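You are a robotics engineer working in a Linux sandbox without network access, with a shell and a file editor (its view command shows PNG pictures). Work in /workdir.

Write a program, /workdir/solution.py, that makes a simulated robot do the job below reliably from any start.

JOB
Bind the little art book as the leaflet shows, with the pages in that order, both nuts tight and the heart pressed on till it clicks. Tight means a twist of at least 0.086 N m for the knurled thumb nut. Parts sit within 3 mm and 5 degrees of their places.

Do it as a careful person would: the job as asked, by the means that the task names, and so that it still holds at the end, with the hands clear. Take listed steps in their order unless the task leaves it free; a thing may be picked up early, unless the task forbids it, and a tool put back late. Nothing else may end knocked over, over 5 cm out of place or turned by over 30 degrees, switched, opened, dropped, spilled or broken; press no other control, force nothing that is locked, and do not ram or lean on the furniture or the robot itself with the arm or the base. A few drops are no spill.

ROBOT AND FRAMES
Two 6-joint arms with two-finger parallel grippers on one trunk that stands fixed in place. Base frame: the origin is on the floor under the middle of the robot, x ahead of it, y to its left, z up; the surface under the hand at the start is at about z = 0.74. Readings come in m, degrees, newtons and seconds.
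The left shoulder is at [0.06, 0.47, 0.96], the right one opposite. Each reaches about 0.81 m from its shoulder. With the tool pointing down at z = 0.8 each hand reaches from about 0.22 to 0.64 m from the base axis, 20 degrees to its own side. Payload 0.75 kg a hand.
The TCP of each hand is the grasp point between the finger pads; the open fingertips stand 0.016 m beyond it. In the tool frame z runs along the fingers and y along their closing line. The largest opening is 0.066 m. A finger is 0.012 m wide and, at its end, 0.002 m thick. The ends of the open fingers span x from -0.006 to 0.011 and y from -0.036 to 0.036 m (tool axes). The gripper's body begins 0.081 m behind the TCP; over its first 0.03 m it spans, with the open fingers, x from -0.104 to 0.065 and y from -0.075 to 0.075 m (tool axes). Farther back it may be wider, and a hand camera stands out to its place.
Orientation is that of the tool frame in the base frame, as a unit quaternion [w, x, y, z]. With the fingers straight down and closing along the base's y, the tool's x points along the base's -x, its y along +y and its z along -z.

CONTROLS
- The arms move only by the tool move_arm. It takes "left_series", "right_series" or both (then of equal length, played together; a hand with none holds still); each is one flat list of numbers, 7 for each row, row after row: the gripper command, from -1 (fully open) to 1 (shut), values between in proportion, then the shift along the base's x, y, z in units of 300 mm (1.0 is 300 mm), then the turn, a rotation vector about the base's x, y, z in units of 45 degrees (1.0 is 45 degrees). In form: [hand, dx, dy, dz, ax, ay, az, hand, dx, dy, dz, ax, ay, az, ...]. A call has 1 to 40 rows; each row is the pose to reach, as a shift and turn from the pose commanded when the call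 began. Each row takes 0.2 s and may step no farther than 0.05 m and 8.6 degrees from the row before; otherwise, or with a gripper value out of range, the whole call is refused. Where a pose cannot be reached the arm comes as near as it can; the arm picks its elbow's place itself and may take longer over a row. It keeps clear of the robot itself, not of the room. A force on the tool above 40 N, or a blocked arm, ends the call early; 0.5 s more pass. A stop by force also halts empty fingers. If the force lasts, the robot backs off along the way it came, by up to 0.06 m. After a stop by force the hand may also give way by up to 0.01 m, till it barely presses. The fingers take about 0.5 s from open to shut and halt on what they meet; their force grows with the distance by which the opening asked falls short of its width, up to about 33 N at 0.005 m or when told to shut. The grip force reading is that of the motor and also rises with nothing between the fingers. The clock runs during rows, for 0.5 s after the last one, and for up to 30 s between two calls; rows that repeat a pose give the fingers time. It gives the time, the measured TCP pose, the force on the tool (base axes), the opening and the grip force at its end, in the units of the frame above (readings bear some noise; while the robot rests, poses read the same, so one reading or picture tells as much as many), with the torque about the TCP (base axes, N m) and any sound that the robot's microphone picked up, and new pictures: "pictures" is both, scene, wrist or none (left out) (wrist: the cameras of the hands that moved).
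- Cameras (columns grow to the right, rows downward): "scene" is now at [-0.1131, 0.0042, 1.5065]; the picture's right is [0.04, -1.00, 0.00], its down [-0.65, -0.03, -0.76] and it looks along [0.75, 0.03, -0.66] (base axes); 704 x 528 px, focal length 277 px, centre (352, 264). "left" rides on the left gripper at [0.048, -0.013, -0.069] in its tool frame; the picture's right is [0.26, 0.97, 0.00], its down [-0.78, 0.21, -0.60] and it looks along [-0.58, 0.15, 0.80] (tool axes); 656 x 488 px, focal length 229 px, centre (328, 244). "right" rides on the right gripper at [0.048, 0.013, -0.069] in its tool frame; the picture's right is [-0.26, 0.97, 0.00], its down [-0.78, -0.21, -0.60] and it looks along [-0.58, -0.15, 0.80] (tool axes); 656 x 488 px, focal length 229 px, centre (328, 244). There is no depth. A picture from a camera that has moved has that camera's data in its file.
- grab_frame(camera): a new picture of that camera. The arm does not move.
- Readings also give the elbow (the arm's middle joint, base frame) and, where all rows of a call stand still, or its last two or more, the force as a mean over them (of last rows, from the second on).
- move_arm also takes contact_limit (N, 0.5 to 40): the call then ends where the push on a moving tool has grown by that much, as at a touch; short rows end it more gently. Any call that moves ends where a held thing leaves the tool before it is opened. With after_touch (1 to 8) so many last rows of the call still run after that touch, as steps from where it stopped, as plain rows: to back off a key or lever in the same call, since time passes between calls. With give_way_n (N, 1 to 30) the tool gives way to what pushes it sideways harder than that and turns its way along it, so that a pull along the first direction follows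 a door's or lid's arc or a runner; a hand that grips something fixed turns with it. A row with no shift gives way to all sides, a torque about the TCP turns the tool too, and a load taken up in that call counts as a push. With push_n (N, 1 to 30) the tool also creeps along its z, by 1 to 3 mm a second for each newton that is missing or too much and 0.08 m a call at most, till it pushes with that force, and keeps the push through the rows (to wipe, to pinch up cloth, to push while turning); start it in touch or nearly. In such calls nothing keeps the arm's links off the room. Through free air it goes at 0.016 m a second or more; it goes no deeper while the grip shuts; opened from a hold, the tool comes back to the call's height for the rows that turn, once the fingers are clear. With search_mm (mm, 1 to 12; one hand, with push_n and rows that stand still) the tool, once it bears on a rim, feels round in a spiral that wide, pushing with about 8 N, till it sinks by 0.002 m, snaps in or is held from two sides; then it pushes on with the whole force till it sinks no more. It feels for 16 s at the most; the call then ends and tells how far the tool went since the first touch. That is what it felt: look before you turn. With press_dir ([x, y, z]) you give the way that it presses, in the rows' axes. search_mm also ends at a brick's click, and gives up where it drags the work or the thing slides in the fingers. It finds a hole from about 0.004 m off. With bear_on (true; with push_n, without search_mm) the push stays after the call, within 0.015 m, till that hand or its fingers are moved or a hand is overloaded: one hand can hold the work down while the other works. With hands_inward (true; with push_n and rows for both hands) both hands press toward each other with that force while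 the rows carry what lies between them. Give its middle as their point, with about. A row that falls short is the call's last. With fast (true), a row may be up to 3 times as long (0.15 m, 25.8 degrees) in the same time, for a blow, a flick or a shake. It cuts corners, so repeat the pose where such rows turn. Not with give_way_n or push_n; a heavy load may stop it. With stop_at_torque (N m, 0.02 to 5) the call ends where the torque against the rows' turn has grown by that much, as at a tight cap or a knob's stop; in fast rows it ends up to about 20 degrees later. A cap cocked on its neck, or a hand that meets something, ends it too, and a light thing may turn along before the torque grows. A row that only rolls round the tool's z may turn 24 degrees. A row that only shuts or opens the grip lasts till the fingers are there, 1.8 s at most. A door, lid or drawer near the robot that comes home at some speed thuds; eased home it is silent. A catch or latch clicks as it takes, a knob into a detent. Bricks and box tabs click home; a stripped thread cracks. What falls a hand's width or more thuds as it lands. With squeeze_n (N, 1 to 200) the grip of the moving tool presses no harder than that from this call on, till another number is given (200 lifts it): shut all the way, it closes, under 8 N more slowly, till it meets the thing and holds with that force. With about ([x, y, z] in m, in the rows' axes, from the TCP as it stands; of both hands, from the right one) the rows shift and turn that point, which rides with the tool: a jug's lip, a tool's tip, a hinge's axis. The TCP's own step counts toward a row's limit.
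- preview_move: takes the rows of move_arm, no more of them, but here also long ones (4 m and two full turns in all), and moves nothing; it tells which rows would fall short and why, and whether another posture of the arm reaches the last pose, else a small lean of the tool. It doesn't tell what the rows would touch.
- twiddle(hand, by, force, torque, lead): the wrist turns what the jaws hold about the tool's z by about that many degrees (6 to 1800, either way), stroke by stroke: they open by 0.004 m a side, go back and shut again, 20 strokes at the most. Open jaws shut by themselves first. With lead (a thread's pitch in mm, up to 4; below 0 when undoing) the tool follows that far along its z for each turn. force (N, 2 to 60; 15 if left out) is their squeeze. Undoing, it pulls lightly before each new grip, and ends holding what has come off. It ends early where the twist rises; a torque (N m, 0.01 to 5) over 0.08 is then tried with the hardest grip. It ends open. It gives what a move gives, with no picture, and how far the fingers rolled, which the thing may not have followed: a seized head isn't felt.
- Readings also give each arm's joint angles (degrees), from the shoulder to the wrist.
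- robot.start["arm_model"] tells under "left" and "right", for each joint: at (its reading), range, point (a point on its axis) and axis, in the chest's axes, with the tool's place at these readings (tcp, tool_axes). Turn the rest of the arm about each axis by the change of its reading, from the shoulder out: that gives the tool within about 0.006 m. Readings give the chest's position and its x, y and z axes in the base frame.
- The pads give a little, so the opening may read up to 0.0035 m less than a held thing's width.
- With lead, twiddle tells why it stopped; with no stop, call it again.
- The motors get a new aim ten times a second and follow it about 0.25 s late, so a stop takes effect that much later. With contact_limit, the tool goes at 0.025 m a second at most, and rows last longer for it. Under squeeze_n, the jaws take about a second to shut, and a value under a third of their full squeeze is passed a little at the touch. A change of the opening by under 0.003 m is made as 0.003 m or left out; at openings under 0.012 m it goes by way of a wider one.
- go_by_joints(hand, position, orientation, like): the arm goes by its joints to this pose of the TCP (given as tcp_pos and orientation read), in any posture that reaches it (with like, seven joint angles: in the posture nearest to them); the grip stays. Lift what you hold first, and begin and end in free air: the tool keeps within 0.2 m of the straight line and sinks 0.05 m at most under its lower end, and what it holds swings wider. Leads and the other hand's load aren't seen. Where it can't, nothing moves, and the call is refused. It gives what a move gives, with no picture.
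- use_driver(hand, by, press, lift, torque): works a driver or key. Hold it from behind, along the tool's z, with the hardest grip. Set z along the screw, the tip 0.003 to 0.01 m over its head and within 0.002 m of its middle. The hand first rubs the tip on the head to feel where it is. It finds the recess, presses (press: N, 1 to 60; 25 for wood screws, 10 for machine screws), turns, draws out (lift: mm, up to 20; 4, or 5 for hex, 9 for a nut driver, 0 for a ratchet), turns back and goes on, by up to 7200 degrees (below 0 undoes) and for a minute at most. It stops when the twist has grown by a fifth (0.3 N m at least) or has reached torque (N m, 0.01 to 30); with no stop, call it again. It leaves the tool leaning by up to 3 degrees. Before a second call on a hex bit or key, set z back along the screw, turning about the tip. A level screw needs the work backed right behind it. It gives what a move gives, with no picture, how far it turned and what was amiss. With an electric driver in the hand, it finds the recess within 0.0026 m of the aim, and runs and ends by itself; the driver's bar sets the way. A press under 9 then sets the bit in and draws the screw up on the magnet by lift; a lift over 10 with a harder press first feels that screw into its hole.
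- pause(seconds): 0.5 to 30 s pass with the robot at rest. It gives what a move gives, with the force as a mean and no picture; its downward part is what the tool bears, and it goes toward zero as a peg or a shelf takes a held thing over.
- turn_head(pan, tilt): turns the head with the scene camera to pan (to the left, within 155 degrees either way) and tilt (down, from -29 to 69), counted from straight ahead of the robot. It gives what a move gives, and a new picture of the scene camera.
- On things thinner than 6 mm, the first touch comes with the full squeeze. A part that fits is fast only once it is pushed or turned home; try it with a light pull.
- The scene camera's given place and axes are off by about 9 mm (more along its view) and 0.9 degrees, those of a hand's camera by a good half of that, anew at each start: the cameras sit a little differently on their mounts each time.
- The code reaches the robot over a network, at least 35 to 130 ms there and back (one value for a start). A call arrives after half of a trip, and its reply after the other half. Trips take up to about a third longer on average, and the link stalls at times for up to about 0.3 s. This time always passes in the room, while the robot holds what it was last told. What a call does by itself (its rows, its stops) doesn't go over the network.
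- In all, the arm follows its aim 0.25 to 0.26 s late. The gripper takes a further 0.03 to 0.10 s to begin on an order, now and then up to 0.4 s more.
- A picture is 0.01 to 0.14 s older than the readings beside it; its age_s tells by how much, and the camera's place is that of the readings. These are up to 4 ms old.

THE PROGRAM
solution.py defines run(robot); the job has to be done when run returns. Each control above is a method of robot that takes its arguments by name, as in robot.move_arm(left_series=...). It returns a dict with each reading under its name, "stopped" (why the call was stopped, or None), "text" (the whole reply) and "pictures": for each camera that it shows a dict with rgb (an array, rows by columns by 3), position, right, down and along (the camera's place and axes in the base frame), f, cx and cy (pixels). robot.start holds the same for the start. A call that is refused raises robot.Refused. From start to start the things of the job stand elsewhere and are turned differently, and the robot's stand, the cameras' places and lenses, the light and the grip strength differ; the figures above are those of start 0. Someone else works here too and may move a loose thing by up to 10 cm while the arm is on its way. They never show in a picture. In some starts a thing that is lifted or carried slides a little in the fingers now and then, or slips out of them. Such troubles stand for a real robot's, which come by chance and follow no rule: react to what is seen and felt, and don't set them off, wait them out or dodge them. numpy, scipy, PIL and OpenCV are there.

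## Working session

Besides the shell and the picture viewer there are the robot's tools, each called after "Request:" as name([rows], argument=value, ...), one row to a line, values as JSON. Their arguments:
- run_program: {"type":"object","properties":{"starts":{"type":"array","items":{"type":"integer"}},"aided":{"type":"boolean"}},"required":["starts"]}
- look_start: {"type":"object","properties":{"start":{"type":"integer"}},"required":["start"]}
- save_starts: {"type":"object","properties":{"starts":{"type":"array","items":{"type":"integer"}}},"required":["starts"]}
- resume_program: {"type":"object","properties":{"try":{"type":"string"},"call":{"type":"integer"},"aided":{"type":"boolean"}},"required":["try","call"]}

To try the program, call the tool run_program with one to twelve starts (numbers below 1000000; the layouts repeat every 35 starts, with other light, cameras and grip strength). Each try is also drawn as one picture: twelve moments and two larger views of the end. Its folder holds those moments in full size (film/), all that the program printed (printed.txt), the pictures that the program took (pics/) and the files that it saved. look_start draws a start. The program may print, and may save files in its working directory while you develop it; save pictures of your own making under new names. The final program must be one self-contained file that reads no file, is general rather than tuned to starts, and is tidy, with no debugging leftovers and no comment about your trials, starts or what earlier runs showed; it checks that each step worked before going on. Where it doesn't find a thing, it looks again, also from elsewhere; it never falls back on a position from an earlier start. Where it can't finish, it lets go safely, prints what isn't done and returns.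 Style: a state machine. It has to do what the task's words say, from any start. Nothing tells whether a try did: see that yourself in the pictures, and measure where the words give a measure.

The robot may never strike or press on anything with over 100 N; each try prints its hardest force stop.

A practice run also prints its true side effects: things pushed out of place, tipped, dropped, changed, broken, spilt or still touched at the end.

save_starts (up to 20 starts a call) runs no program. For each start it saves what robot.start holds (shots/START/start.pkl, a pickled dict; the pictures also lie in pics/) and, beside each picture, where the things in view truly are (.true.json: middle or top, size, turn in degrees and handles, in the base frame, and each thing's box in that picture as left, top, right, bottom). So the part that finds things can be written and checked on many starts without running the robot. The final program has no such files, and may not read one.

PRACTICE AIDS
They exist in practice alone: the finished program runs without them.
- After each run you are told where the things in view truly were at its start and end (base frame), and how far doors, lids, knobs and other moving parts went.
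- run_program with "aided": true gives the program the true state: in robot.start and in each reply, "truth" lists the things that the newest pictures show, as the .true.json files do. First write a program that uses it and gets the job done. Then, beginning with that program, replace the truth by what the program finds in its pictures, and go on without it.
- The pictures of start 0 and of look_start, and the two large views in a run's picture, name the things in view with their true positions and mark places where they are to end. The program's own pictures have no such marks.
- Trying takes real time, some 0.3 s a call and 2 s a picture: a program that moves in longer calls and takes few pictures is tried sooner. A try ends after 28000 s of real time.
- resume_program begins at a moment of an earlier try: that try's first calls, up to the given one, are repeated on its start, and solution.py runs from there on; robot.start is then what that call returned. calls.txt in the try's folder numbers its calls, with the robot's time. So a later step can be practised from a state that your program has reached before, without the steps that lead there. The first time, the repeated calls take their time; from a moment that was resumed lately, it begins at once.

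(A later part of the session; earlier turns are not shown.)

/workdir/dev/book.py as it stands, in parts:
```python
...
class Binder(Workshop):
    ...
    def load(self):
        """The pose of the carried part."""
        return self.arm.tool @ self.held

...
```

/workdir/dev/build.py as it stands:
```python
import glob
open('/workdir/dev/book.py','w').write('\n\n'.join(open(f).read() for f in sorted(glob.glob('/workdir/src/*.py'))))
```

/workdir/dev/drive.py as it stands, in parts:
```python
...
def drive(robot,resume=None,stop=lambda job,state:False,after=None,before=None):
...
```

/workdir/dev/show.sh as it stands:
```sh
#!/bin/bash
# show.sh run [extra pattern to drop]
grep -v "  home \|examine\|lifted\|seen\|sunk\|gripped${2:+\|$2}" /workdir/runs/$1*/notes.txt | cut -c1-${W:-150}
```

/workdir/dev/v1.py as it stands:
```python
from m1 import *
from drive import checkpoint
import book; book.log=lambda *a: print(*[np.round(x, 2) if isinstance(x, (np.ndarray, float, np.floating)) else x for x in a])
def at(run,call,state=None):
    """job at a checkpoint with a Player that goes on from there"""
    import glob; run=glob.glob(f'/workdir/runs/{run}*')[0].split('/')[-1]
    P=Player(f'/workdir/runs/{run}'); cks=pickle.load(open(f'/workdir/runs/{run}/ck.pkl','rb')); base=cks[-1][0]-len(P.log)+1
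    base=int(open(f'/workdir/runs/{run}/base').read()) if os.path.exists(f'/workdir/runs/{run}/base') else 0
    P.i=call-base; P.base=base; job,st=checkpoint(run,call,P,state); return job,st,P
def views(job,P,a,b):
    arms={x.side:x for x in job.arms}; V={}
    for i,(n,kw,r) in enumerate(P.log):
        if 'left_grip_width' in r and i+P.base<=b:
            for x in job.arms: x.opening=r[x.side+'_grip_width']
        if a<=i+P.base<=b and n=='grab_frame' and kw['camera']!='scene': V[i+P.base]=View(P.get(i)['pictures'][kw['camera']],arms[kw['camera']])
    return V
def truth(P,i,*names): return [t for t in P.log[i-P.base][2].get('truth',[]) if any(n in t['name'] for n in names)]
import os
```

```bash
cd /workdir; sed -n 300,540p src/g_job.py
```

```text
            options += [(cost, shift(*step) @ tool) for cost, step in zip(costs, steps)]
        for cost, pose in sorted(options, key=lambda option: option[0]):
            if self.arm.spare(pose) > 5 * MM and self.room(self.arm, pose, relief) > 10 * MM:
                log("  beside", cost, gap(goal, pose @ self.held)[:3] * 1000, gap(goal, pose @ self.held)[5] / DEG)  #DEV
                return self.travel(pose)
        raise Setback("the hand cannot get near the posts")

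    def facing(self, pose):
        """The seat on top of the stack for the board in work, the way round that is nearest to a pose."""
        halves = round(wrap(yaw_of(pose) - yaw_of(self.back.pose)) / np.pi) * (self.part.shape.symmetry - 1)
        return level(0, 0, self.part.shape.thickness, halves * np.pi)

    def do_thread(self):
        arm, over = self.arm, self.facing(self.move.target)
        self.beside_posts(self.tips @ over)
        view = self.in_hand()
        tips, share = self.find_posts(view)
        with contextlib.suppress(Setback):  #DEV
            self.find_book([view])  #DEV
        if share < 0.4:
            self.settle(self.top, self.find_book([view]))
            tips, _ = self.find_posts(view)
        arm.home_in(shift(z=1.5 * MM) @ tips @ over, self.held, 0.6 * MM)
        lowest = (self.stack_top @ over)[2, 3] + RELEASE_HEIGHT
        angles = iter(np.arange(3, 7) * DEG)
        for z, stride in (max(lowest, (tips @ over)[2, 3] - 10 * MM), 4 * MM), (lowest, 7 * MM):
            while (short := self.lower(z, stride)) > 1.5 * MM:
                log("  caught", short * 1000, gap(self.load, tips @ over)[:3] * 1000, arm.force)  #DEV
                angle = next(angles, None)
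                if angle is None:
                    raise Setback("the holes have missed the posts")
                arm.wiggle(angle)
        self.let_go(self.stack_top @ over)
        return State.SEAT

    def on_posts(self, views, seat):
        """Find the board in work on the posts, on its seat or caught above it; None if it is not there."""
        fits = [fit(views, self.part, shift(z=rise) @ seat, ANYHOW, (12, 8, 4, 2, 2))
                for rise in np.arange(0, self.tips[2, 3] - seat[2, 3] + 5 * MM, 8 * MM)]
        pose, count, share = max(fits, key=lambda found: found[1])
        log("  seated", count, share, gap(seat, pose)[:3] * 1000, gap(seat, pose)[3:] / DEG)  #DEV
        there = count >= 25 and share > 0.45 and distance(pose, seat) < 8 * MM and abs(gap(seat, pose)[5]) < 8 * DEG
        return pose if there else None

    def do_seat(self):
        """Check that a board has gone all the way down the posts, and help it if it has not."""
        part, over = self.part, self.facing(self.part.pose)
        seat, tolerance = self.stack_top @ over, 2.5 * MM
        self.take(self.arm or self.best_arm(part.middle)).set_opening(FULL_OPENING)
        views = [self.snap()]
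        pose = self.on_posts(views, seat)
        if pose is None or pose[2, 3] - seat[2, 3] > tolerance:
            views = self.book_views(apply(seat, part.shape.middle))
            pose = self.on_posts(views, seat)
        if pose is None:
            self.helps += 1
            return self.miss(part) if self.helps < 3 else State.LOCATE
        if pose[2, 3] - seat[2, 3] <= tolerance:
            self.place_book(pose @ inverse(over))
            self.bind(part, over)
            self.find_posts(views[-1])
            self.steps = 0
            return State.PLAN
        part.pose, part.lost, part.on_posts = pose, False, True
        self.helps += 1
        if self.helps > 2:
            return State.PLAN
        self.push_on(pose[:3, 3], lambda arm: arm.sink(arm.tool[2, 3] - seat[2, 3] - FINGERTIP[2] - 1 * MM))
        return State.SEAT

    def push_on(self, point, push):
        """Bring the shut fingertips down on a point of the book, push, and go up again."""
        arm = self.take(self.best_arm(point))
        tool = turn("z", yaw_of(self.back.pose)) @ pointing((1 + arm.sign) * np.pi / 2)
        tool = shift(*point - tool[:3, :3] @ FINGERTIP) @ tool
        self.reach_round(tool, 0.0, 3 * MM)
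        push(arm)
        arm.ease()
        arm.rise(self.clear_height())

    # Nuts

    def do_screw(self):
        """Start a nut on its post, and try it with a light pull."""
        part, arm, post = self.part, self.arm, self.free_post
        seat = shift(*post) @ shift(z=NUT.thickness)
        over = inverse(self.tips) @ arm.wound_back(self.tips @ seat @ inverse(self.held)) @ self.held
        self.beside_posts(self.tips @ over, post[None])
        view = self.in_hand()
        self.settle(self.front, self.find_book([view]))
        arm.home_in(shift(z=2 * MM) @ self.find_posts(view, post[None])[0] @ over, self.held, 0.6 * MM)
        arm.sink(4 * MM, 2 * MM)
        arm.roll(arm.roll_left, 8 * DEG, push_n=6)
        log("  started", gap(self.tips @ over, self.load)[:3] * 1000)  #DEV
        arm.take_aim()
        before, rest = self.find_book([self.snap()]), arm.tool[2, 3]
        for _ in range(5):
            if arm.tool[2, 3] - rest < 3.5 * MM:
                arm.creep([0, 0, 3 * MM])
        pulled, after = arm.tool[2, 3] - rest, self.find_book([self.snap()])
        lifted = apply(after, post)[2] - apply(before, post)[2]
        log("  pulled", pulled * 1000, lifted * 1000, arm.force)  #DEV
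        if lifted < pulled / 2:
            raise Setback("the nut has not caught the thread")
        arm.sink(pulled, 3 * MM)
        self.settle(self.front, before)
        self.let_go(self.load)
        self.bind(part, shift(z=4 * MM) @ seat)
        self.slack[part], self.steps = Screwing(), 0
        return State.PLAN

    def measure_nut(self):
        """Find the nut in work on the book. Returns the middle of its top, or None if it has come off."""
        part, arm = self.part, self.arm
        views = self.close_views(part.middle, arm.wound_back(part.pose @ holds(NUT)[0].tool))
        self.settle(self.front, self.find_book(views))
        pose, count, share = fit(views, part, part.pose, np.array([1 * MM, 1 * MM, 2 * MM, 1e-4, 1e-4, 1e-4]), (6, 4, 2, 2))
        log("  nut", count, share, (inverse(self.front.pose) @ pose)[:3, 3] * 1000)  #DEV
        if count < 12 or marks_seen(views, part, pose) < 1:
            return None
        height = max(self.front.pose[2, 3] + NUT.thickness, (part.pose[2, 3] + pose[2, 3]) / 2)
        self.seats[part] = shift(z=height - part.pose[2, 3]) @ self.seats[part]
        return np.r_[pose[:2, 3], height]

    def do_tighten(self):
        """One stroke of the wrist: a light one while the nut runs free, a firm one near its seat."""
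        part, hold, work = self.part, holds(NUT)[0], self.slack[self.part]
        arm = self.take(self.best_arm(part.middle))
        top = self.measure_nut()
        if top is None:
            self.slack.pop(part), self.seats.pop(part)
            return self.miss(part)
        play = top[2] - self.front.pose[2, 3] - NUT.thickness
        work.firm |= play < 1.5 * MM
        rise = -play - 1.5 * MM if work.firm else 2 * MM
        self.reach_round(arm.wound_back(shift(*top) @ shift(z=rise) @ hold.tool), hold.opening, 4 * MM - min(rise, 0))
        arm.squeeze(200)
        if not arm.grips(hold.width):
            raise Setback("the nut is not between the fingers")
        self.seats[part] = shift(z=-0.6 * MM) @ self.seats[part]
        if not work.firm:
            work.firm = not arm.roll(arm.roll_left, 8 * DEG, push_n=6, stop_at_torque=0.08)
            arm.take_aim()
        elif self.firm_stroke(work):
            self.slack.pop(part)
            if work.turned > 60 * DEG:
                self.slack.update({nut: Screwing(firm=True) for nut in self.nuts if nut is not part and nut in self.seats})
        elif work.turned > 2000 * DEG:
            self.slack.pop(part)
            self.complaints.append("A nut is down, but has not been felt to be tight.")
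        arm.release()
        arm.rise(30 * MM)
        return State.PLAN

    def firm_stroke(self, work):
        """Hold the book down with the fingertips and turn in small steps. Returns whether the nut has
        resisted with clearly more than the twist that is asked for."""
        arm, twists, tight = self.arm, [], False
        arm.bear_down(16, 1.5 * MM)
        arm.bear_down(16)
        start = arm.tool
        while not tight and arm.roll_left > 7 * DEG and distance(arm.tool, start) < 3 * MM:
            arm.roll(7 * DEG, 4 * DEG)
            work.turned += 7 * DEG
            twists.append(arm.twist)
            if len(twists) >= 8:
                self.idle_twist[arm] = min(self.idle_twist[arm], np.median(twists[-8:]))
            extra = np.array(twists[-5:]) - self.idle_twist[arm]
            tight = len(twists) >= 5 and extra.mean() > 0.07 and extra.max() > 0.1
        log("  firm", tight, work.turned / DEG, self.idle_twist[arm] * 1000, gap(start, arm.tool)[:3] * 1000, arm.force, " ".join("%d" % (100 * t) for t in twists))  #DEV
        arm.bear_down(0)
        return tight

    # The heart

    def do_press(self):
        part, arm = self.part, self.arm
        seat = shift(*STUD[:2], HEART.thickness)
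        self.travel(shift(z=35 * MM) @ self.front.pose @ seat @ inverse(self.held))
        view = self.in_hand()
        cover = self.find_book([view])
        self.settle(self.front, cover)
        arm.home_in(shift(z=STUD[2] + 2 * MM) @ self.front.pose @ seat, self.held, 0.6 * MM)
        short = self.lower((self.front.pose @ seat)[2, 3], 2 * MM)
        log("  heart", short * 1000, gap(self.front.pose @ seat, self.load)[:3] * 1000)  #DEV
        return State.DONE

    def do_check(self):
        return State.FINISH

    # Trouble and the end

    def do_recover(self):
        """With the part still in hand: try again, then put it back, then lay it down on the spot.
        With an empty hand: get clear and look at what has happened."""
        if self.failed is State.SURVEY:
            return State.SURVEY
        arm, part = self.take(self.arm or self.arms[0]), self.carried
        if self.setbacks == 1 or part is None:
            self.trouble = arm.tool[:3, 3]
        if part and arm.grips(self.move.hold.width):
            if self.setbacks <= 3:
                arm.rise(self.clear_height())
                if self.setbacks == 3:
                    self.move = replace(self.move, target=part.pose, way=Way.SET_DOWN)
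                return self.delivery()
            self.lower(TABLE_TOP + part.shape.thickness)
        if part:
            part.pose = level(*self.load[:2, 3], MAT_TOP + part.shape.thickness, yaw_of(self.load))
            self.carried, part.lost, self.trouble = None, True, part.middle
        if arm.grip == 1:
            arm.release()
        arm.rise(self.clear_height())
        if self.part is None:
            return State.PLAN
        return State.SEAT if self.part.pose is not None and self.over_posts(self.part) else State.SEARCH

    def do_finish(self):
        with contextlib.suppress(Setback, self.robot.Refused):
            if self.carried:
                self.lower(TABLE_TOP + self.carried.shape.thickness)
                self.let_go(self.load)
            if self.arm:
                self.take(self.arm)
                self.park()
        left = [part.name for part in self.loose] + ["tightening of a nut"] * len(self.slack)
        print(*self.complaints, "Not done: " + ", ".join(left) + "." if left else "The book is bound.")
        return State.DONE


def run(robot):
    binder, state = Binder(robot), State.SURVEY
    while state is not State.DONE:
        state = binder.step(state)
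```

```bash
cd /workdir; python3 dev/build.py; cat > solution.py <<'E'
import sys; sys.path.insert(0,'/workdir/dev')
from drive import *
def run(robot): drive(robot)
E
nproc; free -g | head -2
```

```text
2
               total        used        free      shared  buff/cache   available
Mem:               3           0           3           0           0           3
```

Request:
run_program(starts=[14], aided=true)

```text
start 14: the program ran to its end; ended at 2175 s after 1604 calls; force stops 0; side effects: bind heart is still touched; picture: runs/035_start14/film.png
truly, at the start (base frame, m): back cover middle [0.446, 0.081, 0.777], turned 142.0 degrees; painted page middle [0.448, 0.263, 0.756], turned -88.0 degrees; spacer strip middle [0.308, -0.231, 0.755], turned -90.0 degrees; painted page middle [0.348, 0.408, 0.756], turned -92.0 degrees; spacer strip middle [0.354, -0.232, 0.755], turned -90.0 degrees; painted page middle [0.447, -0.087, 0.756], turned -88.0 degrees; spacer strip middle [0.4, -0.232, 0.755], turned -90.0 degrees; painted page middle [0.548, 0.408, 0.756], turned -92.0 degrees; spacer strip middle [0.446, -0.232, 0.755], turned -90.0 degrees; painted page middle [0.347, -0.087, 0.756], turned -88.0 degrees; spacer strip middle [0.492, -0.232, 0.755], turned -90.0 degrees; painted page middle [0.348, 0.263, 0.756], turned -92.0 degrees; spacer strip middle [0.538, -0.232, 0.755], turned -90.0 degrees; painted page middle [0.448, 0.408, 0.756], turned -88.0 degrees; spacer strip middle [0.584, -0.232, 0.755], turned -90.0 degrees; front cover middle [0.547, -0.087, 0.757], turned -90.0 degrees
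truly, at the end (base frame, m): painted page middle [0.318, 0.028, 0.755], turned -110.0 degrees; painted page middle [0.318, 0.027, 0.762], turned -110.0 degrees; painted page middle [0.318, 0.028, 0.768], turned -110.0 degrees; painted page middle [0.318, 0.028, 0.774], turned -110.0 degrees; painted page middle [0.318, 0.028, 0.781], turned -110.0 degrees; painted page middle [0.318, 0.028, 0.787], turned -110.0 degrees; painted page middle [0.319, 0.029, 0.794], turned -111.0 degrees; front cover middle [0.319, 0.029, 0.801], turned -111.0 degrees; knurled thumb nut middle [0.35, 0.055, 0.806], turned 104.0 degrees; knurled thumb nut middle [0.325, -0.013, 0.807], turned -108.0 degrees; resin heart middle [0.302, 0.033, 0.807], turned -111.0 degrees; binding board middle [0.447, 0.088, 0.746], turned -90.0 degrees
```

```bash
cd /workdir; ls runs | tail -3; W=170 dev/show.sh 035 | grep -v "^@" | head -150
```

```text
033_start0
034_start0
035_start14
calibrated 36 15246 0.39
lost []
  located [-0.09 -0.04 -0.41] [ 0.27 -0.77  0.03]
site [329.77  40.03 752.  ]
PLAN nut left aside [304.66 102.72 756.94] [330.01 137.03 757.5 ] 0.19
    homed left 1.6 [-0.37  0.28  0.76] [-0.05 -0.17 -0.1 ]
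  in hand 15 0.83 [ 0.07 -1.02  0.37] [-0.  0.  0.]
    homed left 1.5 [-0.38  0.75 -0.05] [-0.4  -0.21  0.08]
  set down 0.45
PLAN back cover left best [446.78  83.18 751.48] [349.77  39.99 752.  ] 0.72
    homed left 3.5 [0.62 0.31 0.12] [-0.16 -0.02 -0.01]
    homed left 2.5 [0.04 0.26 1.12] [-0.35  0.15 -0.37]
  set down 0.28
  located [ 0.21  0.43 -0.94] [-0.01  0.74  0.12]
PLAN blue page left best [448.75 265.39 755.5 ] [350.06  40.42 756.56] 0.0
    homed left 1.5 [ 0.18  0.59 -0.25] [-0.04 -0.13  0.18]
  in hand 71 0.88 [ 0.02 -0.11  0.15] [-0.1  -0.22  0.01]
  beside 87.56 [-24. -30.  20.] 0.0
  in hand 73 0.9 [-0.01  0.01 -0.18] [ 0.05  0.06 -0.03]
  posts 27 0.79 [-0.83 -0.15  0.57] -0.09
  book 10 0.77 [0.11 0.32 0.  ] [ 0.01 -0.   -0.02]
    homed left 2.0 [0.04 1.51 0.85] [-0.25 -0.12  0.3 ]
    homed left 2.0 [-0.18  0.17  0.68] [ 0.2   0.09 -0.18]
  seated 78 0.85 [-0.26  1.65 -0.13] [ 0.2  -0.62  0.05]
  posts 18 0.53 [ 0.19 -0.39 -0.1 ] 0.33
PLAN spacer right best [ 492.12 -230.17  757.  ] [349.83  41.54 761.5 ] 0.01
    homed right 1.7 [ 0.76  0.3  -0.1 ] [-0.06  0.36  0.05]
  in hand 57 0.93 [ 0.13  0.   -0.  ] [ 0.14  1.23 -0.95]
  beside 55.35 [-42. -30.  20.] -0.0
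  in hand 35 0.58 [ 0.07 -0.17  0.11] [ 0.2  -1.07  0.02]
  posts 31 0.91 [-0.14  0.22 -0.86] -0.13
  book 34 0.69 [-0.17  0.27  0.36] [-0.39 -0.39 -0.24]
    homed right 3.3 [ 0.15  0.49 -0.33] [ 0.16  0.36 -0.  ]
  caught 4.42 [-1.15 -0.95  5.52] [ 0.4 -1.1  8.2]
  seated 68 0.89 [ 1.05 -0.78 -0.19] [ 0.34  1.13 -1.17]
  posts 11 0.32 [ 0.12  0.36 -0.29] 0.08
PLAN purple page left best [349.37 410.94 755.5 ] [350.78  41.36 764.  ] 0.0
    homed left 1.5 [ 0.71  0.82 -0.06] [-0.19 -0.53 -0.1 ]
  in hand 71 0.89 [-0.05 -0.82 -0.07] [-0.09 -0.13 -0.33]
  beside 81.34 [-24. -24.  20.] -0.0
  in hand 78 0.98 [-0.03  0.02 -0.22] [ 0.14  0.23 -0.01]
  posts 24 0.89 [ 0.28 -0.77 -0.8 ] -0.43
  book 8 0.62 [ 0.2   0.58 -0.2 ] [-0.36  0.05  0.19]
    homed left 2.0 [ 0.08 -0.19  0.33] [-0.17  0.01 -0.05]
  seated 75 0.82 [ 0.5   0.72 -0.51] [ 0.55 -1.02  0.31]
  posts 19 0.56 [-0.49 -0.55 -0.08] 0.1
PLAN spacer right best [ 354.26 -229.46  757.  ] [351.11  40.78 768.  ] 0.01
    homed right 1.5 [ 1.27 -0.01  1.25] [ 0.28 -0.17 -0.18]
    homed right 1.5 [-0.12 -0.36  0.14] [ 0.25  0.07 -0.23]
  in hand 50 0.86 [ 0.05 -0.17 -0.23] [ 0.17 -0.27 -0.37]
  beside 55.35 [-42. -30.  20.] 0.0
  in hand 36 0.62 [ 0.05 -0.08  0.01] [ 0.05 -0.16  0.04]
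  posts 25 0.74 [ 0.17  0.88 -0.48] -0.31
  book 36 0.68 [0.41 0.22 0.13] [-0.31 -0.13 -0.01]
    homed right 3.4 [1.43 0.13 2.17] [ 0.16  0.12 -0.03]
    homed right 3.4 [-0.3   0.35 -0.05] [-0.05  0.32 -0.06]
  caught 10.07 [-1.68 -0.66 -0.15] [-2.  -2.6  8.8]
  caught 21.8 [-1.6   1.22 20.69] [0.3 0.6 1.8]
  seated 70 0.92 [ 2.08 -3.06 -0.27] [ 0.29  0.88 -1.12]
  posts 15 0.44 [ 0.2   1.18 -0.39] 0.12
PLAN pink page right best [447.01 -85.08 755.5 ] [353.49  39.8  770.5 ] 0.01
    homed right 2.0 [ 0.55  0.47 -0.23] [0.15 0.14 0.08]
  in hand 78 0.96 [ 0.17 -0.05 -0.29] [-0.02  0.4  -0.18]
  beside 74.57 [-36. -42.  50.] 0.0
  in hand 77 0.95 [-0.1  -0.06 -0.2 ] [ 0.19  0.06 -0.02]
  posts 30 0.88 [-0.16 -0.23 -0.71] -0.36
  book 31 0.79 [ 0.03 -1.1   0.86] [0.35 0.53 0.35]
    homed right 2.9 [-0.45  0.32 -0.4 ] [-0.25  0.28 -0.04]
  caught 8.0 [-1.32 -1.04  1.92] [-0.9 -2.   4.9]
  caught 16.29 [-2.07  1.3  21.93] [-0.5  0.2  1.1]
  caught 2.25 [-1.42  1.48 36.04] [0.4 0.1 1.8]
  seated 86 0.93 [ 1.09 -1.41 -0.33] [-0.31  0.   -0.  ]
  posts 14 0.41 [ 0.14  0.77 -0.42] 0.09
PLAN spacer right best [ 400.25 -229.67  757.  ] [354.56  38.92 774.5 ] 0.01
    homed right 1.5 [ 0.33  0.75 -0.19] [-0.01 -0.14  0.03]
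  in hand 49 0.84 [0.09 1.16 0.62] [ 0.3   0.03 -0.01]
  beside 55.35 [-42. -30.  20.] -0.0
  in hand 34 0.58 [-0.16 -0.11 -0.65] [ 0.72 -0.39 -0.19]
  posts 30 0.88 [-0.07 -0.13 -0.81] 0.21
  book 46 0.82 [-0.06 -0.47  0.35] [-0.58 -0.11 -0.43]
    homed right 3.3 [-0.1   0.49  0.78] [0.08 0.33 0.26]
  caught 9.75 [-0.45 -0.22  0.22] [-0.7 -0.8  3.5]
  seated 69 0.91 [ 2.2  -1.23 -0.32] [-0.01  0.29 -1.11]
  posts 16 0.47 [-0.05  0.41 -0.18] -0.07
PLAN orange page left best [549.36 409.98 755.5 ] [356.62  37.96 777.  ] 0.0
    homed left 2.0 [0.36 0.09 0.75] [-0.27 -0.15  0.16]
  in hand 74 0.91 [-0.05 -1.09 -0.02] [ 0.19  0.04 -0.31]
  beside 75.0 [-24. -24.  20.] 0.0
  in hand 73 0.9 [-0.05  0.13 -0.08] [-0.35  0.2  -0.  ]
  posts 23 0.85 [-0.4  -0.42 -0.57] -0.02
  book 16 0.64 [0.33 0.28 0.23] [-1.49 -0.93 -0.52]
    homed left 2.1 [-0.01 -0.2   1.22] [-0.17  0.01 -0.04]
  seated 85 0.92 [-0.44  1.12 -0.93] [ 0.46 -0.11  0.32]
  posts 25 0.74 [ 0.52 -0.49  0.06] -0.13
PLAN spacer right best [ 446.19 -229.94  757.  ] [356.31  38.19 781.  ] 0.01
    homed right 1.5 [-0.46  0.54  0.8 ] [ 0.18 -0.06  0.01]
  in hand 51 0.86 [ 0.07 -0.67  0.36] [ 0.11 -0.34 -0.86]
  beside 55.35 [-42. -30.  20.] 0.0
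  in hand 36 0.61 [-0.09 -0.12 -0.52] [ 0.72  0.56 -0.17]
  posts 31 0.91 [-0.18  0.3  -0.84] -0.12
  book 39 0.7 [-0.42  0.48 -0.93] [ 0.13 -0.06  0.17]
    homed right 3.3 [ 0.48  0.63 -0.08] [0.17 0.22 0.58]
    homed right 3.3 [-0.16  0.62 -0.4 ] [ 0.14  0.36 -0.  ]
    homed right 3.3 [ 1.12 -0.04 -0.13] [0.05 0.23 0.18]
  seated 73 0.96 [ 0.28 -1.48 -0.83] [ 0.28  1.77 -0.65]
  posts 15 0.44 [ 0.33  0.95 -0.43] 0.21
PLAN yellow page right best [347.04 -84.5  755.5 ] [356.62  37.98 783.5 ] 0.01
    homed right 1.5 [0.26 1.05 0.92] [0.1  0.01 0.09]
  in hand 54 0.67 [ 0.14 -0.51  0.18] [-0.01  0.15 -0.43]
  beside 74.57 [-36. -42.  50.] 0.0
  in hand 47 0.58 [-0.14 -0.05 -0.  ] [-0.   -0.15  0.06]
  posts 28 0.82 [-0.26 -0.16 -0.79] -0.24
  book 42 0.89 [ 0.07 -0.57 -0.03] [-0.45  0.24 -0.21]
    homed right 2.9 [0.46 0.79 0.38] [0.27 0.29 0.31]
    homed right 2.9 [-0.59  0.29 -0.26] [ 0.3  -0.15  0.15]
    homed right 2.9 [-0.07  0.08 -0.08] [0.45 0.24 0.15]
  caught 10.18 [-1.6  -1.11 -0.32] [-2.3 -3.3  6.1]
  caught 2.64 [-1.6  -0.03  7.37] [ 0.6  1.4 -0.4]
  caught 2.85 [-2.41  2.18 22.28] [-0.8 -0.4  1.4]
  seated 58 0.63 [ 3.16 -2.65 -1.65] [-0.29  0.06  0.07]
  posts 1 0.03 [-0.04  0.02  0.  ] 0.03
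PLAN spacer right best [ 538.13 -230.32  757.  ] [359.48  35.18 787.5 ] 0.01
    homed right 2.2 [ 0.37  0.46 -0.17] [ 0.24 -0.17  0.02]
  in hand 56 0.92 [ 0.1  -0.01  0.16] [ 0.42 -0.63 -0.82]
  beside 57.27 [-48. -24.  20.] -0.0
  in hand 40 0.66 [-0.11  0.01 -0.54] [ 0.5  -0.28 -0.12]
  posts 19 0.56 [-0.1   0.52 -0.32] 0.03
  book 44 0.81 [ 0.14 -0.47 -1.07] [-0.25  0.09 -0.17]
    homed right 3.4 [-0.79 -0.08  0.03] [-0.06  0.38  0.27]
    homed right 3.4 [-0.09  1.08  0.58] [0.14 0.35 0.34]
    homed right 3.4 [ 0.3  -0.02  0.91] [0.26 0.25 0.37]
  seated 67 0.88 [ 0.18 -0.68 -0.6 ] [ 0.5   2.05 -0.11]
  posts 15 0.44 [-0.07  0.56 -0.42] 0.75
PLAN green page left best [348.71 265.82 755.5 ] [359.34  35.61 790.  ] 0.0
    homed left 1.5 [-0.35  0.47 -0.39] [ 0.01 -0.01 -0.06]
  in hand 78 0.95 [-0.   -0.86 -0.39] [ 0.11  0.31 -0.11]
  beside 75.0 [-24. -24.  20.] 0.0
  in hand 75 0.91 [-0.06  0.09  0.03] [-0.13 -0.14 -0.02]
  posts 32 0.94 [ 0.22 -0.47 -0.49] -0.57
  book 15 0.68 [ 0.32 -0.35 -1.09] [0.63 1.6  0.08]
    homed left 2.1 [-0.    0.64  1.72] [-0.05 -0.   -0.07]
    homed left 2.1 [0.46 0.53 0.52] [-0.23 -0.23  0.  ]
    homed left 2.1 [-0.4  -0.05  0.45] [-0.05  0.16  0.04]
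  seated 84 0.91 [-0.55  0.46 -0.62] [ 0.21 -0.21 -0.06]
  posts 28 0.82 [ 0.59 -0.39  0.07] 0.16
PLAN spacer right best [ 308.25 -229.24  757.  ] [359.61  35.22 794.  ] 0.01
    homed right 1.5 [ 0.06 -0.15  0.24] [-0.08 -0.11 -0.11]
  in hand 50 0.85 [ 0.1   1.1  -0.19] [ 0.39  0.22 -0.54]
  beside 55.35 [-42. -30.  20.] 0.0
  in hand 36 0.6 [ 0.03 -0.06  0.08] [-0.12  0.06  0.1 ]
```

View /workdir/runs/035_start14/film.png

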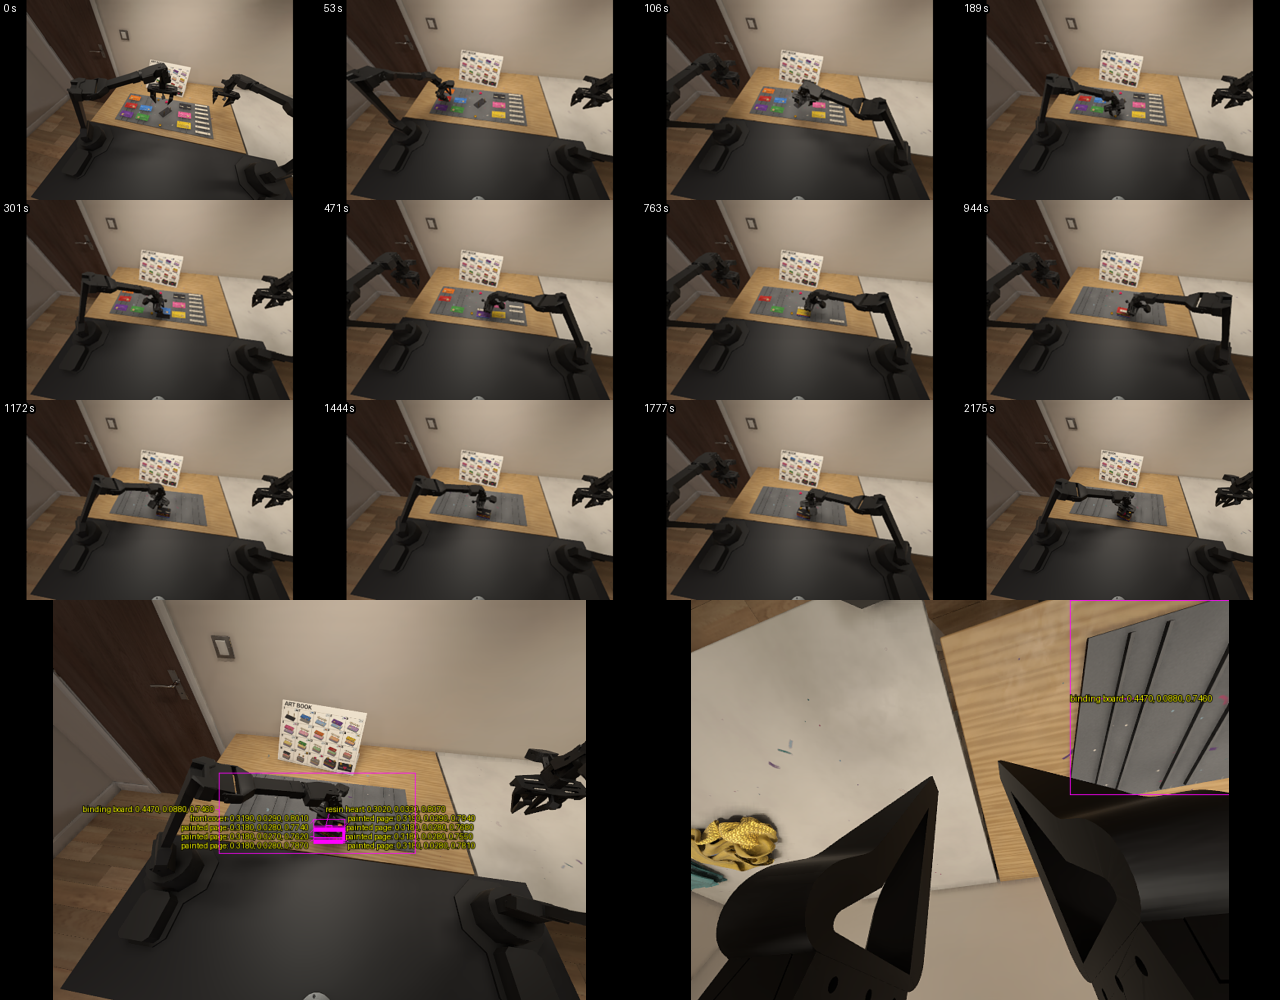

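```bash
cd /workdir; W=260 dev/show.sh 035 "homed\|in hand\|beside" | awk '/PLAN front cover/{f=1} f' | cut -c1-230
```

```text
PLAN front cover right best [546.54 -86.01 756.39] [360.38  35.66 804.5 ] 0.31
@ 726 LOOK 618
@ 731 PICK 621
@ 748 THREAD 630
  posts 28 0.82 [-0.36 -0.54 -0.1 ] 0.26
  book 55 0.93 [-0.12  0.14 -0.71] [-0.65 -0.41 -0.41]
@ 769 SEAT 650
  seated 71 0.93 [0.85 0.71 1.73] [ 1.94 -2.47 -0.23]
  posts 16 0.47 [-0.43  0.05  0.54] -0.09
@ 771 PLAN 650
PLAN nut left best [330.01 137.03 757.5 ] [364.49  71.8  813.  ] 0.01
@ 771 LOOK 651
@ 777 PICK 656
@ 788 SCREW 663
  book 44 1.0 [ 0.75 -0.21  2.22] [ 2.2  -1.83  0.06]
  posts 6 0.35 [-1.45 -1.97 -0.12] 1.06
  started [ 0.8  -1.61 -2.19]
  book 44 0.86 [ 0.88 -0.82 -1.28] [ 0.85  1.06 -1.  ]
  book 31 0.62 [0.24 5.72 2.34] [-0.68  1.22  2.78]
  pulled 1.92 2.68 [-0.3  0.  -4.8]
@ 813 PLAN 724
@ 813 TIGHTEN 724
  book 122 0.92 [-2.02  5.38 -1.78] [0.05 1.49 1.66]
  nut 37 0.58 [-35.12   0.64  15.45]
@ 839 PLAN 782
@ 839 TIGHTEN 782
  book 116 0.94 [ 1.26 -0.69 -1.8 ] [ 0.13  1.2  -0.22]
  nut 38 0.59 [-35.43   0.53  13.75]
@ 858 PLAN 838
@ 858 TIGHTEN 838
  book 113 0.92 [-0.19 -1.94 -1.28] [-0.08  0.96  0.14]
  nut 42 0.66 [-35.81   1.25  13.13]
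@ 877 PLAN 898
@ 877 TIGHTEN 898
  book 114 0.92 [-0.02 -1.32 -1.37] [-0.22  1.03 -0.36]
  nut 37 0.58 [-35.93   1.35  12.26]
  firm False 315.0 87.23 [-0.61  0.61 -0.79] [ 1.7 -1.3 14.6] 10 13 9 10 9 9 11 11 13 11 11 9 9 9 8 12 11 13 13 15 12 14 10 9 11 8 8 12 10 6 8 18 7 12 9 13 10 13 9 18 14 8 11 15 13
@ 943 PLAN 1085
@ 943 TIGHTEN 1085
  book 107 0.87 [-4.25 -3.92 -0.97] [-0.33  0.44 -1.69]
  nut 42 0.66 [-35.99   1.03  11.5 ]
  firm False 630.0 54.89 [-0.63  1.01 -2.12] [ 1.2 -0.7 12.3] 6 6 4 8 6 4 4 4 6 8 5 5 9 10 5 11 6 7 6 6 5 8 8 7 2 6 4 7 11 7 9 8 11 8 5 10 10 6 12 9 9 6 10 8 9
@ 1009 PLAN 1298
@ 1009 TIGHTEN 1298
  book 117 0.91 [-1.83  0.66 -1.52] [-0.02  0.95 -0.67]
  nut 34 0.53 [-36.38   1.25  11.08]
  firm False 945.0 54.89 [-0.59  0.19 -0.7 ] [ 0.7  0.1 12.8] 9 4 7 12 7 7 10 10 12 8 11 11 12 11 11 11 12 13 7 11 13 13 11 12 11 13 9 9 6 10 8 11 9 7 9 11 12 12 9 9 12 8 13 11 15
@ 1076 PLAN 1491
@ 1076 TIGHTEN 1491
  book 113 0.9 [-1.47 -1.59 -1.13] [-0.58  1.12 -1.66]
  nut 38 0.59 [-36.88   1.45  10.72]
  firm True 1260.0 54.89 [-0.8   1.27 -3.2 ] [ 1.8 -1.4 13.2] 8 9 4 5 9 10 11 8 7 9 12 7 9 6 10 11 10 12 10 9 9 11 8 8 15 11 11 11 7 9 9 11 8 12 9 12 6 14 11 11 12 10 9 17 13
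@ 1146 PLAN 1694
PLAN nut left by_stop [575.16 176.5  757.03] [389.62 -23.11 757.5 ] 1.21
@ 1146 LOOK 1697
@ 1151 PICK 1700
@ 1163 SET_DOWN 1707
  set down -0.29
@ 1174 PLAN 1720
PLAN nut right best [389.62 -23.11 757.5 ] [341.18  -4.23 813.  ] 0.4
@ 1174 LOOK 1720
@ 1180 PICK 1725
@ 1191 SCREW 1732
  book 53 0.93 [-0.83  3.06 -1.85] [-0.61  2.38 -1.48]
  posts 12 0.71 [ 1.56  0.42 -0.09] 1.21
  started [-0.33  0.94 -1.83]
  book 37 0.95 [-0.3  -1.39  0.83] [-0.98 -1.26 -1.34]
  book 33 0.85 [-1.42 -4.3   2.19] [-3.19  1.24 -1.74]
  pulled 4.4 3.0 [-0.6 -1.6 -3.3]
@ 1215 PLAN 1796
@ 1215 TIGHTEN 1796
  book 132 0.87 [-1.72 -1.17 -2.3 ] [-0.49  2.07  0.12]
  nut 42 0.66 [35.57  1.75 15.05]
@ 1235 PLAN 1841
@ 1235 TIGHTEN 1841
  book 137 0.9 [ 1.7   0.23 -2.06] [-0.44  1.85 -0.43]
  nut 32 0.5 [36.21  1.21 12.39]
@ 1255 PLAN 1887
@ 1255 TIGHTEN 1887
  book 131 0.86 [ 1.17 -0.3  -1.98] [-0.53  1.83 -0.75]
  nut 33 0.52 [35.57  1.39 12.61]
  firm False 315.0 26.19 [-0.83 -1.07 -2.16] [-0.2 -1.5  9.3] 5 7 0 5 7 6 2 1 5 2 5 2 3 1 4 1 3 3 3 3 -1 6 9 8 4 0 7 6 1 5 7 7 0 1 4 9 9 9 4 7 3 8 7 5 7
@ 1321 PLAN 2133
@ 1321 TIGHTEN 2133
  book 135 0.9 [-0.6  -3.37 -1.95] [-0.37  1.97 -4.24]
  nut 44 0.69 [35.36  1.62 14.13]
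  firm False 630.0 17.55 [-0.64 -0.97 -1.41] [-0.4 -0.9 11.3] 1 1 2 3 3 5 3 6 3 3 4 2 1 1 3 0 0 6 6 4 6 7 6 2 3 5 5 7 2 3 -1 4 8 6 8 8 8 4 2 5 3 1 4 6 5
@ 1392 PLAN 2368
@ 1392 TIGHTEN 2368
  book 128 0.88 [ 2.26  0.63 -2.12] [ 0.07  2.24 -1.66]
  nut 40 0.62 [35.78  1.68 12.19]
  firm False 945.0 17.55 [-0.26 -1.34 -1.08] [-0.3 -1.1 14.1] 6 3 5 5 1 3 3 2 3 1 7 6 4 4 0 4 6 9 7 3 6 7 4 7 4 4 5 7 1 3 3 6 5 6 1 5 4 3 7 5 6 5 5 10 7
@ 1458 PLAN 2583
@ 1458 TIGHTEN 2583
  book 124 0.84 [ 0.26 -2.21 -1.89] [-0.26  1.57 -3.  ]
  nut 39 0.61 [35.59  1.7  12.34]
  firm True 1253.0 17.55 [-0.95 -1.15 -0.98] [-0.2 -2.2 11.1] 4 3 5 6 6 0 5 5 7 4 3 7 4 3 0 5 5 3 7 6 11 9 5 1 8 6 4 3 8 7 7 6 8 2 6 6 9 7 11 4 9 8 8 13
@ 1522 PLAN 2811
@ 1522 TIGHTEN 2811
  book 122 0.86 [ 1.45 -1.75 -2.1 ] [-0.05  1.9  -2.48]
  nut 37 0.58 [-36.05   0.93   9.06]
  firm True 35.0 54.89 [ 0.43  0.87 -2.42] [ 1.4 -1.2  9. ] 13 14 16 11 12
@ 1548 PLAN 2871
PLAN heart left by_stop [565.48  91.54 756.33] [351.66 118.68 756.5 ] 2.54
@ 1548 LOOK 2872
@ 1553 PICK 2875
@ 1564 SET_DOWN 2883
  set down 0.35
@ 1577 PLAN 2900
PLAN heart left best [349.96 116.99 756.5 ] [313.22  33.36 812.  ] 0.12
@ 1577 LOOK 2900
@ 1582 PICK 2903
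@ 1593 PRESS 2910
  book 40 0.85 [-2.88  3.7  -1.34] [-2.63  3.67  1.77]
  heart -0.08 [-0.55 -0.3  -0.08]
@ 1604 DONE 2916
```

```bash
cd /workdir; cat > dev/t1.py <<'E'
import pickle,sys,glob,numpy as np
d=glob.glob(f'/workdir/runs/{sys.argv[1]}*')[0]; L=pickle.load(open(d+'/rec.pkl','rb')); base=int(open(d+'/base').read())
a=int(sys.argv[2]); last=None
for i,(n,kw,r) in enumerate(L):
    if i+base<a or n!='grab_frame': continue
    T=r.get('truth',[]); c=[t for t in T if 'front cover' in t['name']]
    if not c: continue
    c=c[0]; out=[]
    for t in T:
        if 'nut' in t['name'] or 'heart' in t['name']:
            dv=(np.array(t['centre'])-c['centre'])*1000; y=np.radians(c['yaw']); R=np.array([[np.cos(y),np.sin(y),0],[-np.sin(y),np.cos(y),0],[0,0,1]]); dv=R@dv
            if np.hypot(*dv[:2])<70: out.append(f"{t['name'][-5:]} {np.round(dv,1)} {(t['yaw']-c['yaw'])%360:.1f}")
    s=f"{np.round(np.array(c['centre'])*1000,1)} {c['yaw']} | "+' | '.join(out)
    if s!=last: print(i+base,s)
    last=s
E
python3 dev/t1.py 035 760; python3 - <<'E'
import pickle
L=pickle.load(open('/workdir/runs/035_start14/rec.pkl','rb'))
print([t for t in L[-1][2]['truth'] if 'heart' in t['name'] or 'nut' in t['name'] or 'front' in t['name']])
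print(L[-1][2]['text'])
E
```

```text
771 [340.  36. 803.] -96.0 | 
802 [341.  35. 801.] -95.0 | 
808 [338.  40. 802.] -94.0 | 
817 [339.  40. 801.] -94.0 | 
843 [339.  40. 801.] -95.0 | 
862 [338.  38. 801.] -94.0 | 
881 [337.  37. 801.] -95.0 | 
947 [332.  33. 801.] -96.0 | 
1013 [330.  34. 801.] -97.0 | 
1080 [327.  33. 801.] -99.0 | 
1149 [325.  36. 801.] -100.0 | 
1211 [324.  34. 804.] -101.0 | 
1219 [324.  32. 801.] -100.0 | 
1239 [324.  32. 801.] -101.0 | 
1325 [322.  29. 801.] -106.0 | 
1396 [323.  30. 801.] -107.0 | 
1462 [321.  29. 801.] -110.0 | 
1526 [322.  28. 801.] -113.0 | 
1551 [319.  29. 801.] -111.0 | 
[{'name': 'front cover', 'centre': [0.319, 0.029, 0.801], 'size': [0.11, 0.058, 0.008], 'yaw': -111.0, 'tilt': 2, 'foot_top_z': [0.795, 0.806]}]
t: 2175.1
left_tcp_pos: [0.313, 0.031, 0.8178]
left_orientation: [0.041, 0.204, 0.978, 0.016]
left_force: [-0.6, 0.1, 0.8]
left_ft_torque: [0.03, 0.03, 0.0]
left_grip_width: 0.0289
left_gripper_force: 26.0
left_joint angles: [61.9, 39.0, 0.0, 78.6, -5.4, 61.0, 40.9]
left_elbow: [0.1709, 0.2619, 1.156]
right_tcp_pos: [0.3013, -0.5087, 1.0375]
right_orientation: [0.008, -0.034, 0.998, -0.046]
right_force: [0.5, 0.0, -0.6]
right_ft_torque: [-0.02, -0.02, -0.04]
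right_grip_width: 0.0338
right_gripper_force: 0.0
right_joint angles: [-4.9, -22.7, 0.0, 117.1, -5.2, 84.1, -8.4]
right_elbow: [-0.0001, -0.4649, 1.2599]
left joints allow a turn about the tool's z of: [210.0, -130.0]
chest position: [0.0002, -0.0001, 0.9599]
chest axes: [[1.0, 0.0, 0.0], [0.0, 1.0, 0.0], [0.0, 0.0, 1.0]]
head pan, tilt: [8.0, 50.0]
```

```bash
cd /workdir; python3 - <<'E'
import pickle
L=pickle.load(open('/workdir/runs/035_start14/rec.pkl','rb'))
for i in range(810,850):
    n,kw,r=L[i]
    print(i,n,[t['name'][:9] for t in r.get('truth',[])][-6:] if n=='grab_frame' else '')
for i in (817,820): print(L[i][2].get('truth'))
E
ls dev/n*.py; cat dev/n5.py dev/n6.py
```

```text
810 move_arm 
811 move_arm 
812 move_arm 
813 move_arm 
814 move_arm 
815 move_arm 
816 move_arm 
817 grab_frame ['spacer st', 'painted p', 'spacer st', 'painted p', 'spacer st', 'front cov']
818 move_arm 
819 grab_frame ['spacer st', 'painted p', 'spacer st', 'painted p', 'spacer st', 'front cov']
820 move_arm 
821 move_arm 
822 move_arm 
823 move_arm 
824 move_arm 
825 move_arm 
826 move_arm 
827 move_arm 
828 move_arm 
829 move_arm 
830 move_arm 
831 move_arm 
832 move_arm 
833 move_arm 
834 move_arm 
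835 move_arm 
836 move_arm 
837 go_by_joints 
838 move_arm 
839 move_arm 
840 move_arm 
841 move_arm 
842 move_arm 
843 grab_frame ['spacer st', 'painted p', 'spacer st', 'painted p', 'spacer st', 'front cov']
844 move_arm 
845 grab_frame ['spacer st', 'painted p', 'spacer st', 'painted p', 'spacer st', 'front cov']
846 move_arm 
847 move_arm 
848 move_arm 
849 move_arm 
[{'name': 'back cover', 'centre': [0.338, 0.04, 0.777], 'size': [0.11, 0.058, 0.061], 'yaw': -94.0, 'tilt': 0, 'foot_top_z': [0.746, 0.807]}, {'name': 'painted page', 'centre': [0.338, 0.04, 0.755], 'size': [0.11, 0.058, 0.006], 'yaw': -94.0, 'tilt': 0, 'foot_top_z': [0.752, 0.758]}, {'name': 'spacer strip', 'centre': [0.358, 0.039, 0.788], 'size': [0.11, 0.018, 0.004], 'yaw': -94.0, 'tilt': 0, 'foot_top_z': [0.786, 0.79]}, {'name': 'painted page', 'centre': [0.339, 0.04, 0.761], 'size': [0.11, 0.058, 0.006], 'yaw': -94.0, 'tilt': 0, 'foot_top_z': [0.758, 0.765]}, {'name': 'spacer strip', 'centre': [0.358, 0.039, 0.763], 'size': [0.11, 0.018, 0.004], 'yaw': -94.0, 'tilt': 0, 'foot_top_z': [0.761, 0.765]}, {'name': 'painted page', 'centre': [0.338, 0.04, 0.768], 'size': [0.11, 0.058, 0.006], 'yaw': -94.0, 'tilt': 0, 'foot_top_z': [0.765, 0.771]}, {'name': 'spacer strip', 'centre': [0.358, 0.039, 0.769], 'size': [0.11, 0.018, 0.004], 'yaw': -94.0, 'tilt': 0, 'foot_top_z': [0.767, 0.771]}, {'name': 'painted page', 'centre': [0.338, 0.04, 0.774], 'size': [0.11, 0.058, 0.006], 'yaw': -94.0, 'tilt': 0, 'foot_top_z': [0.771, 0.778]}, {'name': 'spacer strip', 'centre': [0.359, 0.039, 0.775], 'size': [0.11, 0.018, 0.004], 'yaw': -94.0, 'tilt': 0, 'foot_top_z': [0.773, 0.777]}, {'name': 'painted page', 'centre': [0.339, 0.04, 0.781], 'size': [0.11, 0.058, 0.006], 'yaw': -94.0, 'tilt': 0, 'foot_top_z': [0.777, 0.784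]}, {'name': 'spacer strip', 'centre': [0.358, 0.039, 0.756], 'size': [0.11, 0.018, 0.004], 'yaw': -94.0, 'tilt': 0, 'foot_top_z': [0.754, 0.758]}, {'name': 'painted page', 'centre': [0.338, 0.04, 0.787], 'size': [0.11, 0.058, 0.006], 'yaw': -94.0, 'tilt': 0, 'foot_top_z': [0.784, 0.79]}, {'name': 'spacer strip', 'centre': [0.358, 0.039, 0.782], 'size': [0.11, 0.018, 0.004], 'yaw': -94.0, 'tilt': 0, 'foot_top_z': [0.78, 0.784]}, {'name': 'painted page', 'centre': [0.338, 0.04, 0.793], 'size': [0.11, 0.058, 0.006], 'yaw': -94.0, 'tilt': 0, 'foot_top_z': [0.79, 0.797]}, {'name': 'spacer strip', 'centre': [0.358, 0.039, 0.795], 'size': [0.11, 0.018, 0.004], 'yaw': -94.0, 'tilt': 0, 'foot_top_z': [0.793, 0.797]}, {'name': 'front cover', 'centre': [0.339, 0.04, 0.801], 'size': [0.11, 0.058, 0.008], 'yaw': -94.0, 'tilt': 0, 'foot_top_z': [0.797, 0.805]}]
[{'name': 'back cover', 'centre': [0.338, 0.04, 0.777], 'size': [0.11, 0.058, 0.061], 'yaw': -94.0, 'tilt': 0, 'foot_top_z': [0.746, 0.807]}, {'name': 'painted page', 'centre': [0.338, 0.04, 0.755], 'size': [0.11, 0.058, 0.006], 'yaw': -94.0, 'tilt': 0, 'foot_top_z': [0.752, 0.758]}, {'name': 'spacer strip', 'centre': [0.358, 0.039, 0.788], 'size': [0.11, 0.018, 0.004], 'yaw': -94.0, 'tilt': 0, 'foot_top_z': [0.786, 0.79]}, {'name': 'painted page', 'centre': [0.339, 0.04, 0.761], 'size': [0.11, 0.058, 0.006], 'yaw': -94.0, 'tilt': 0, 'foot_top_z': [0.758, 0.765]}, {'name': 'spacer strip', 'centre': [0.358, 0.039, 0.763], 'size': [0.11, 0.018, 0.004], 'yaw': -94.0, 'tilt': 0, 'foot_top_z': [0.761, 0.765]}, {'name': 'painted page', 'centre': [0.338, 0.04, 0.768], 'size': [0.11, 0.058, 0.006], 'yaw': -94.0, 'tilt': 0, 'foot_top_z': [0.765, 0.771]}, {'name': 'spacer strip', 'centre': [0.358, 0.039, 0.769], 'size': [0.11, 0.018, 0.004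], 'yaw': -94.0, 'tilt': 0, 'foot_top_z': [0.767, 0.771]}, {'name': 'painted page', 'centre': [0.338, 0.04, 0.774], 'size': [0.11, 0.058, 0.006], 'yaw': -94.0, 'tilt': 0, 'foot_top_z': [0.771, 0.778]}, {'name': 'spacer strip', 'centre': [0.359, 0.039, 0.775], 'size': [0.11, 0.018, 0.004], 'yaw': -94.0, 'tilt': 0, 'foot_top_z': [0.773, 0.777]}, {'name': 'painted page', 'centre': [0.339, 0.04, 0.781], 'size': [0.11, 0.058, 0.006], 'yaw': -94.0, 'tilt': 0, 'foot_top_z': [0.777, 0.784]}, {'name': 'spacer strip', 'centre': [0.358, 0.039, 0.756], 'size': [0.11, 0.018, 0.004], 'yaw': -94.0, 'tilt': 0, 'foot_top_z': [0.754, 0.758]}, {'name': 'painted page', 'centre': [0.338, 0.04, 0.787], 'size': [0.11, 0.058, 0.006], 'yaw': -94.0, 'tilt': 0, 'foot_top_z': [0.784, 0.79]}, {'name': 'spacer strip', 'centre': [0.358, 0.039, 0.782], 'size': [0.11, 0.018, 0.004], 'yaw': -94.0, 'tilt': 0, 'foot_top_z': [0.78, 0.784]}, {'name': 'painted page', 'centre': [0.338, 0.04, 0.793], 'size': [0.11, 0.058, 0.006], 'yaw': -94.0, 'tilt': 0, 'foot_top_z': [0.79, 0.797]}, {'name': 'spacer strip', 'centre': [0.358, 0.039, 0.795], 'size': [0.11, 0.018, 0.004], 'yaw': -94.0, 'tilt': 0, 'foot_top_z': [0.793, 0.797]}, {'name': 'front cover', 'centre': [0.339, 0.04, 0.801], 'size': [0.11, 0.058, 0.008], 'yaw': -94.0, 'tilt': 0, 'foot_top_z': [0.797, 0.805]}]
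dev/n1.py
dev/n2.py
dev/n3.py
dev/n4.py
dev/n5.py
dev/n6.py
from v1 import *
import sys
job,V,P=views(sys.argv[1])
arm=job.arms[0]; ks=[k for k in sorted(V) if V[k].opening<.025]; rows=[]
for k in ks:
    v=V[k]; tool=v.camera@inverse(arm.camera_in_tool())
    nut=job.part; nut.colours=tuple(set(nut.colours+('dark brass',)))
    g=level(*apply(tool,[0,0,.009]),0)
    p,c,s=fit([v],nut,g,np.array([.002,.002,.002,1e-4,1e-4,1e-4]),(12,6,4,2,2))
    loc=inverse(tool)@p
    a=np.radians(np.arange(0,360,.3)); 
    pts=np.array([[np.c_[loc[0,3]+r*np.cos(a),loc[1,3]+r*np.sin(a),0*a+loc[2,3]]][0] for r in np.linspace(.0088,.0108,22)])
    col,_=v.sample(v.pixels(apply(inverse(arm.camera_in_tool()),pts)))
    rows+=[np.clip(col*200,0,255),np.zeros((3,len(a),3))]; print(k,loc[:3,3]*1000,c)
cv2.imwrite('/tmp/m.png',np.vstack(rows)[...,::-1].astype(np.uint8))
from v1 import *
import sys
for run in sys.argv[1:]:
  job,V,P=views(run)
  arm=job.arms[0]; ks=[k for k in sorted(V) if V[k].opening<.025 and V[k].opening>.015]; rows=[]; last=None; print(run)
  eye=arm.camera_in_tool()[:3,3]
  for k in ks:
    v=V[k]
    a=np.arctan2(eye[1],eye[0])+np.radians(np.arange(-50,50,.5))
    pts=np.array([np.c_[.0104*np.cos(a),.0104*np.sin(a),0*a+z] for z in np.linspace(.006,.015,10)])
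    col,_=v.sample(v.pixels(apply(inverse(arm.camera_in_tool()),pts)))
    g=np.log(col.sum(2)+.2); g=g-gaussian_filter1d(g,14,axis=1); p=g[2:].mean(0)*np.hanning(len(a))
    z=(p*np.exp(24j*a)).sum()
    cc=0 if last is None else np.corrcoef(p,last)[0,1]; last=p
    print(k,round(v.stance[5]/DEG),round(abs(z),2),round(np.angle(z)/DEG),round(cc,2),end=' | ')
    rows+=[cv2.resize(np.clip(col*300,0,255),None,fx=2,fy=2),np.zeros((2,2*len(a),3))]
  print()
  cv2.imwrite(f'/tmp/{run}.png',np.vstack(rows)[...,::-1].astype(np.uint8))
```

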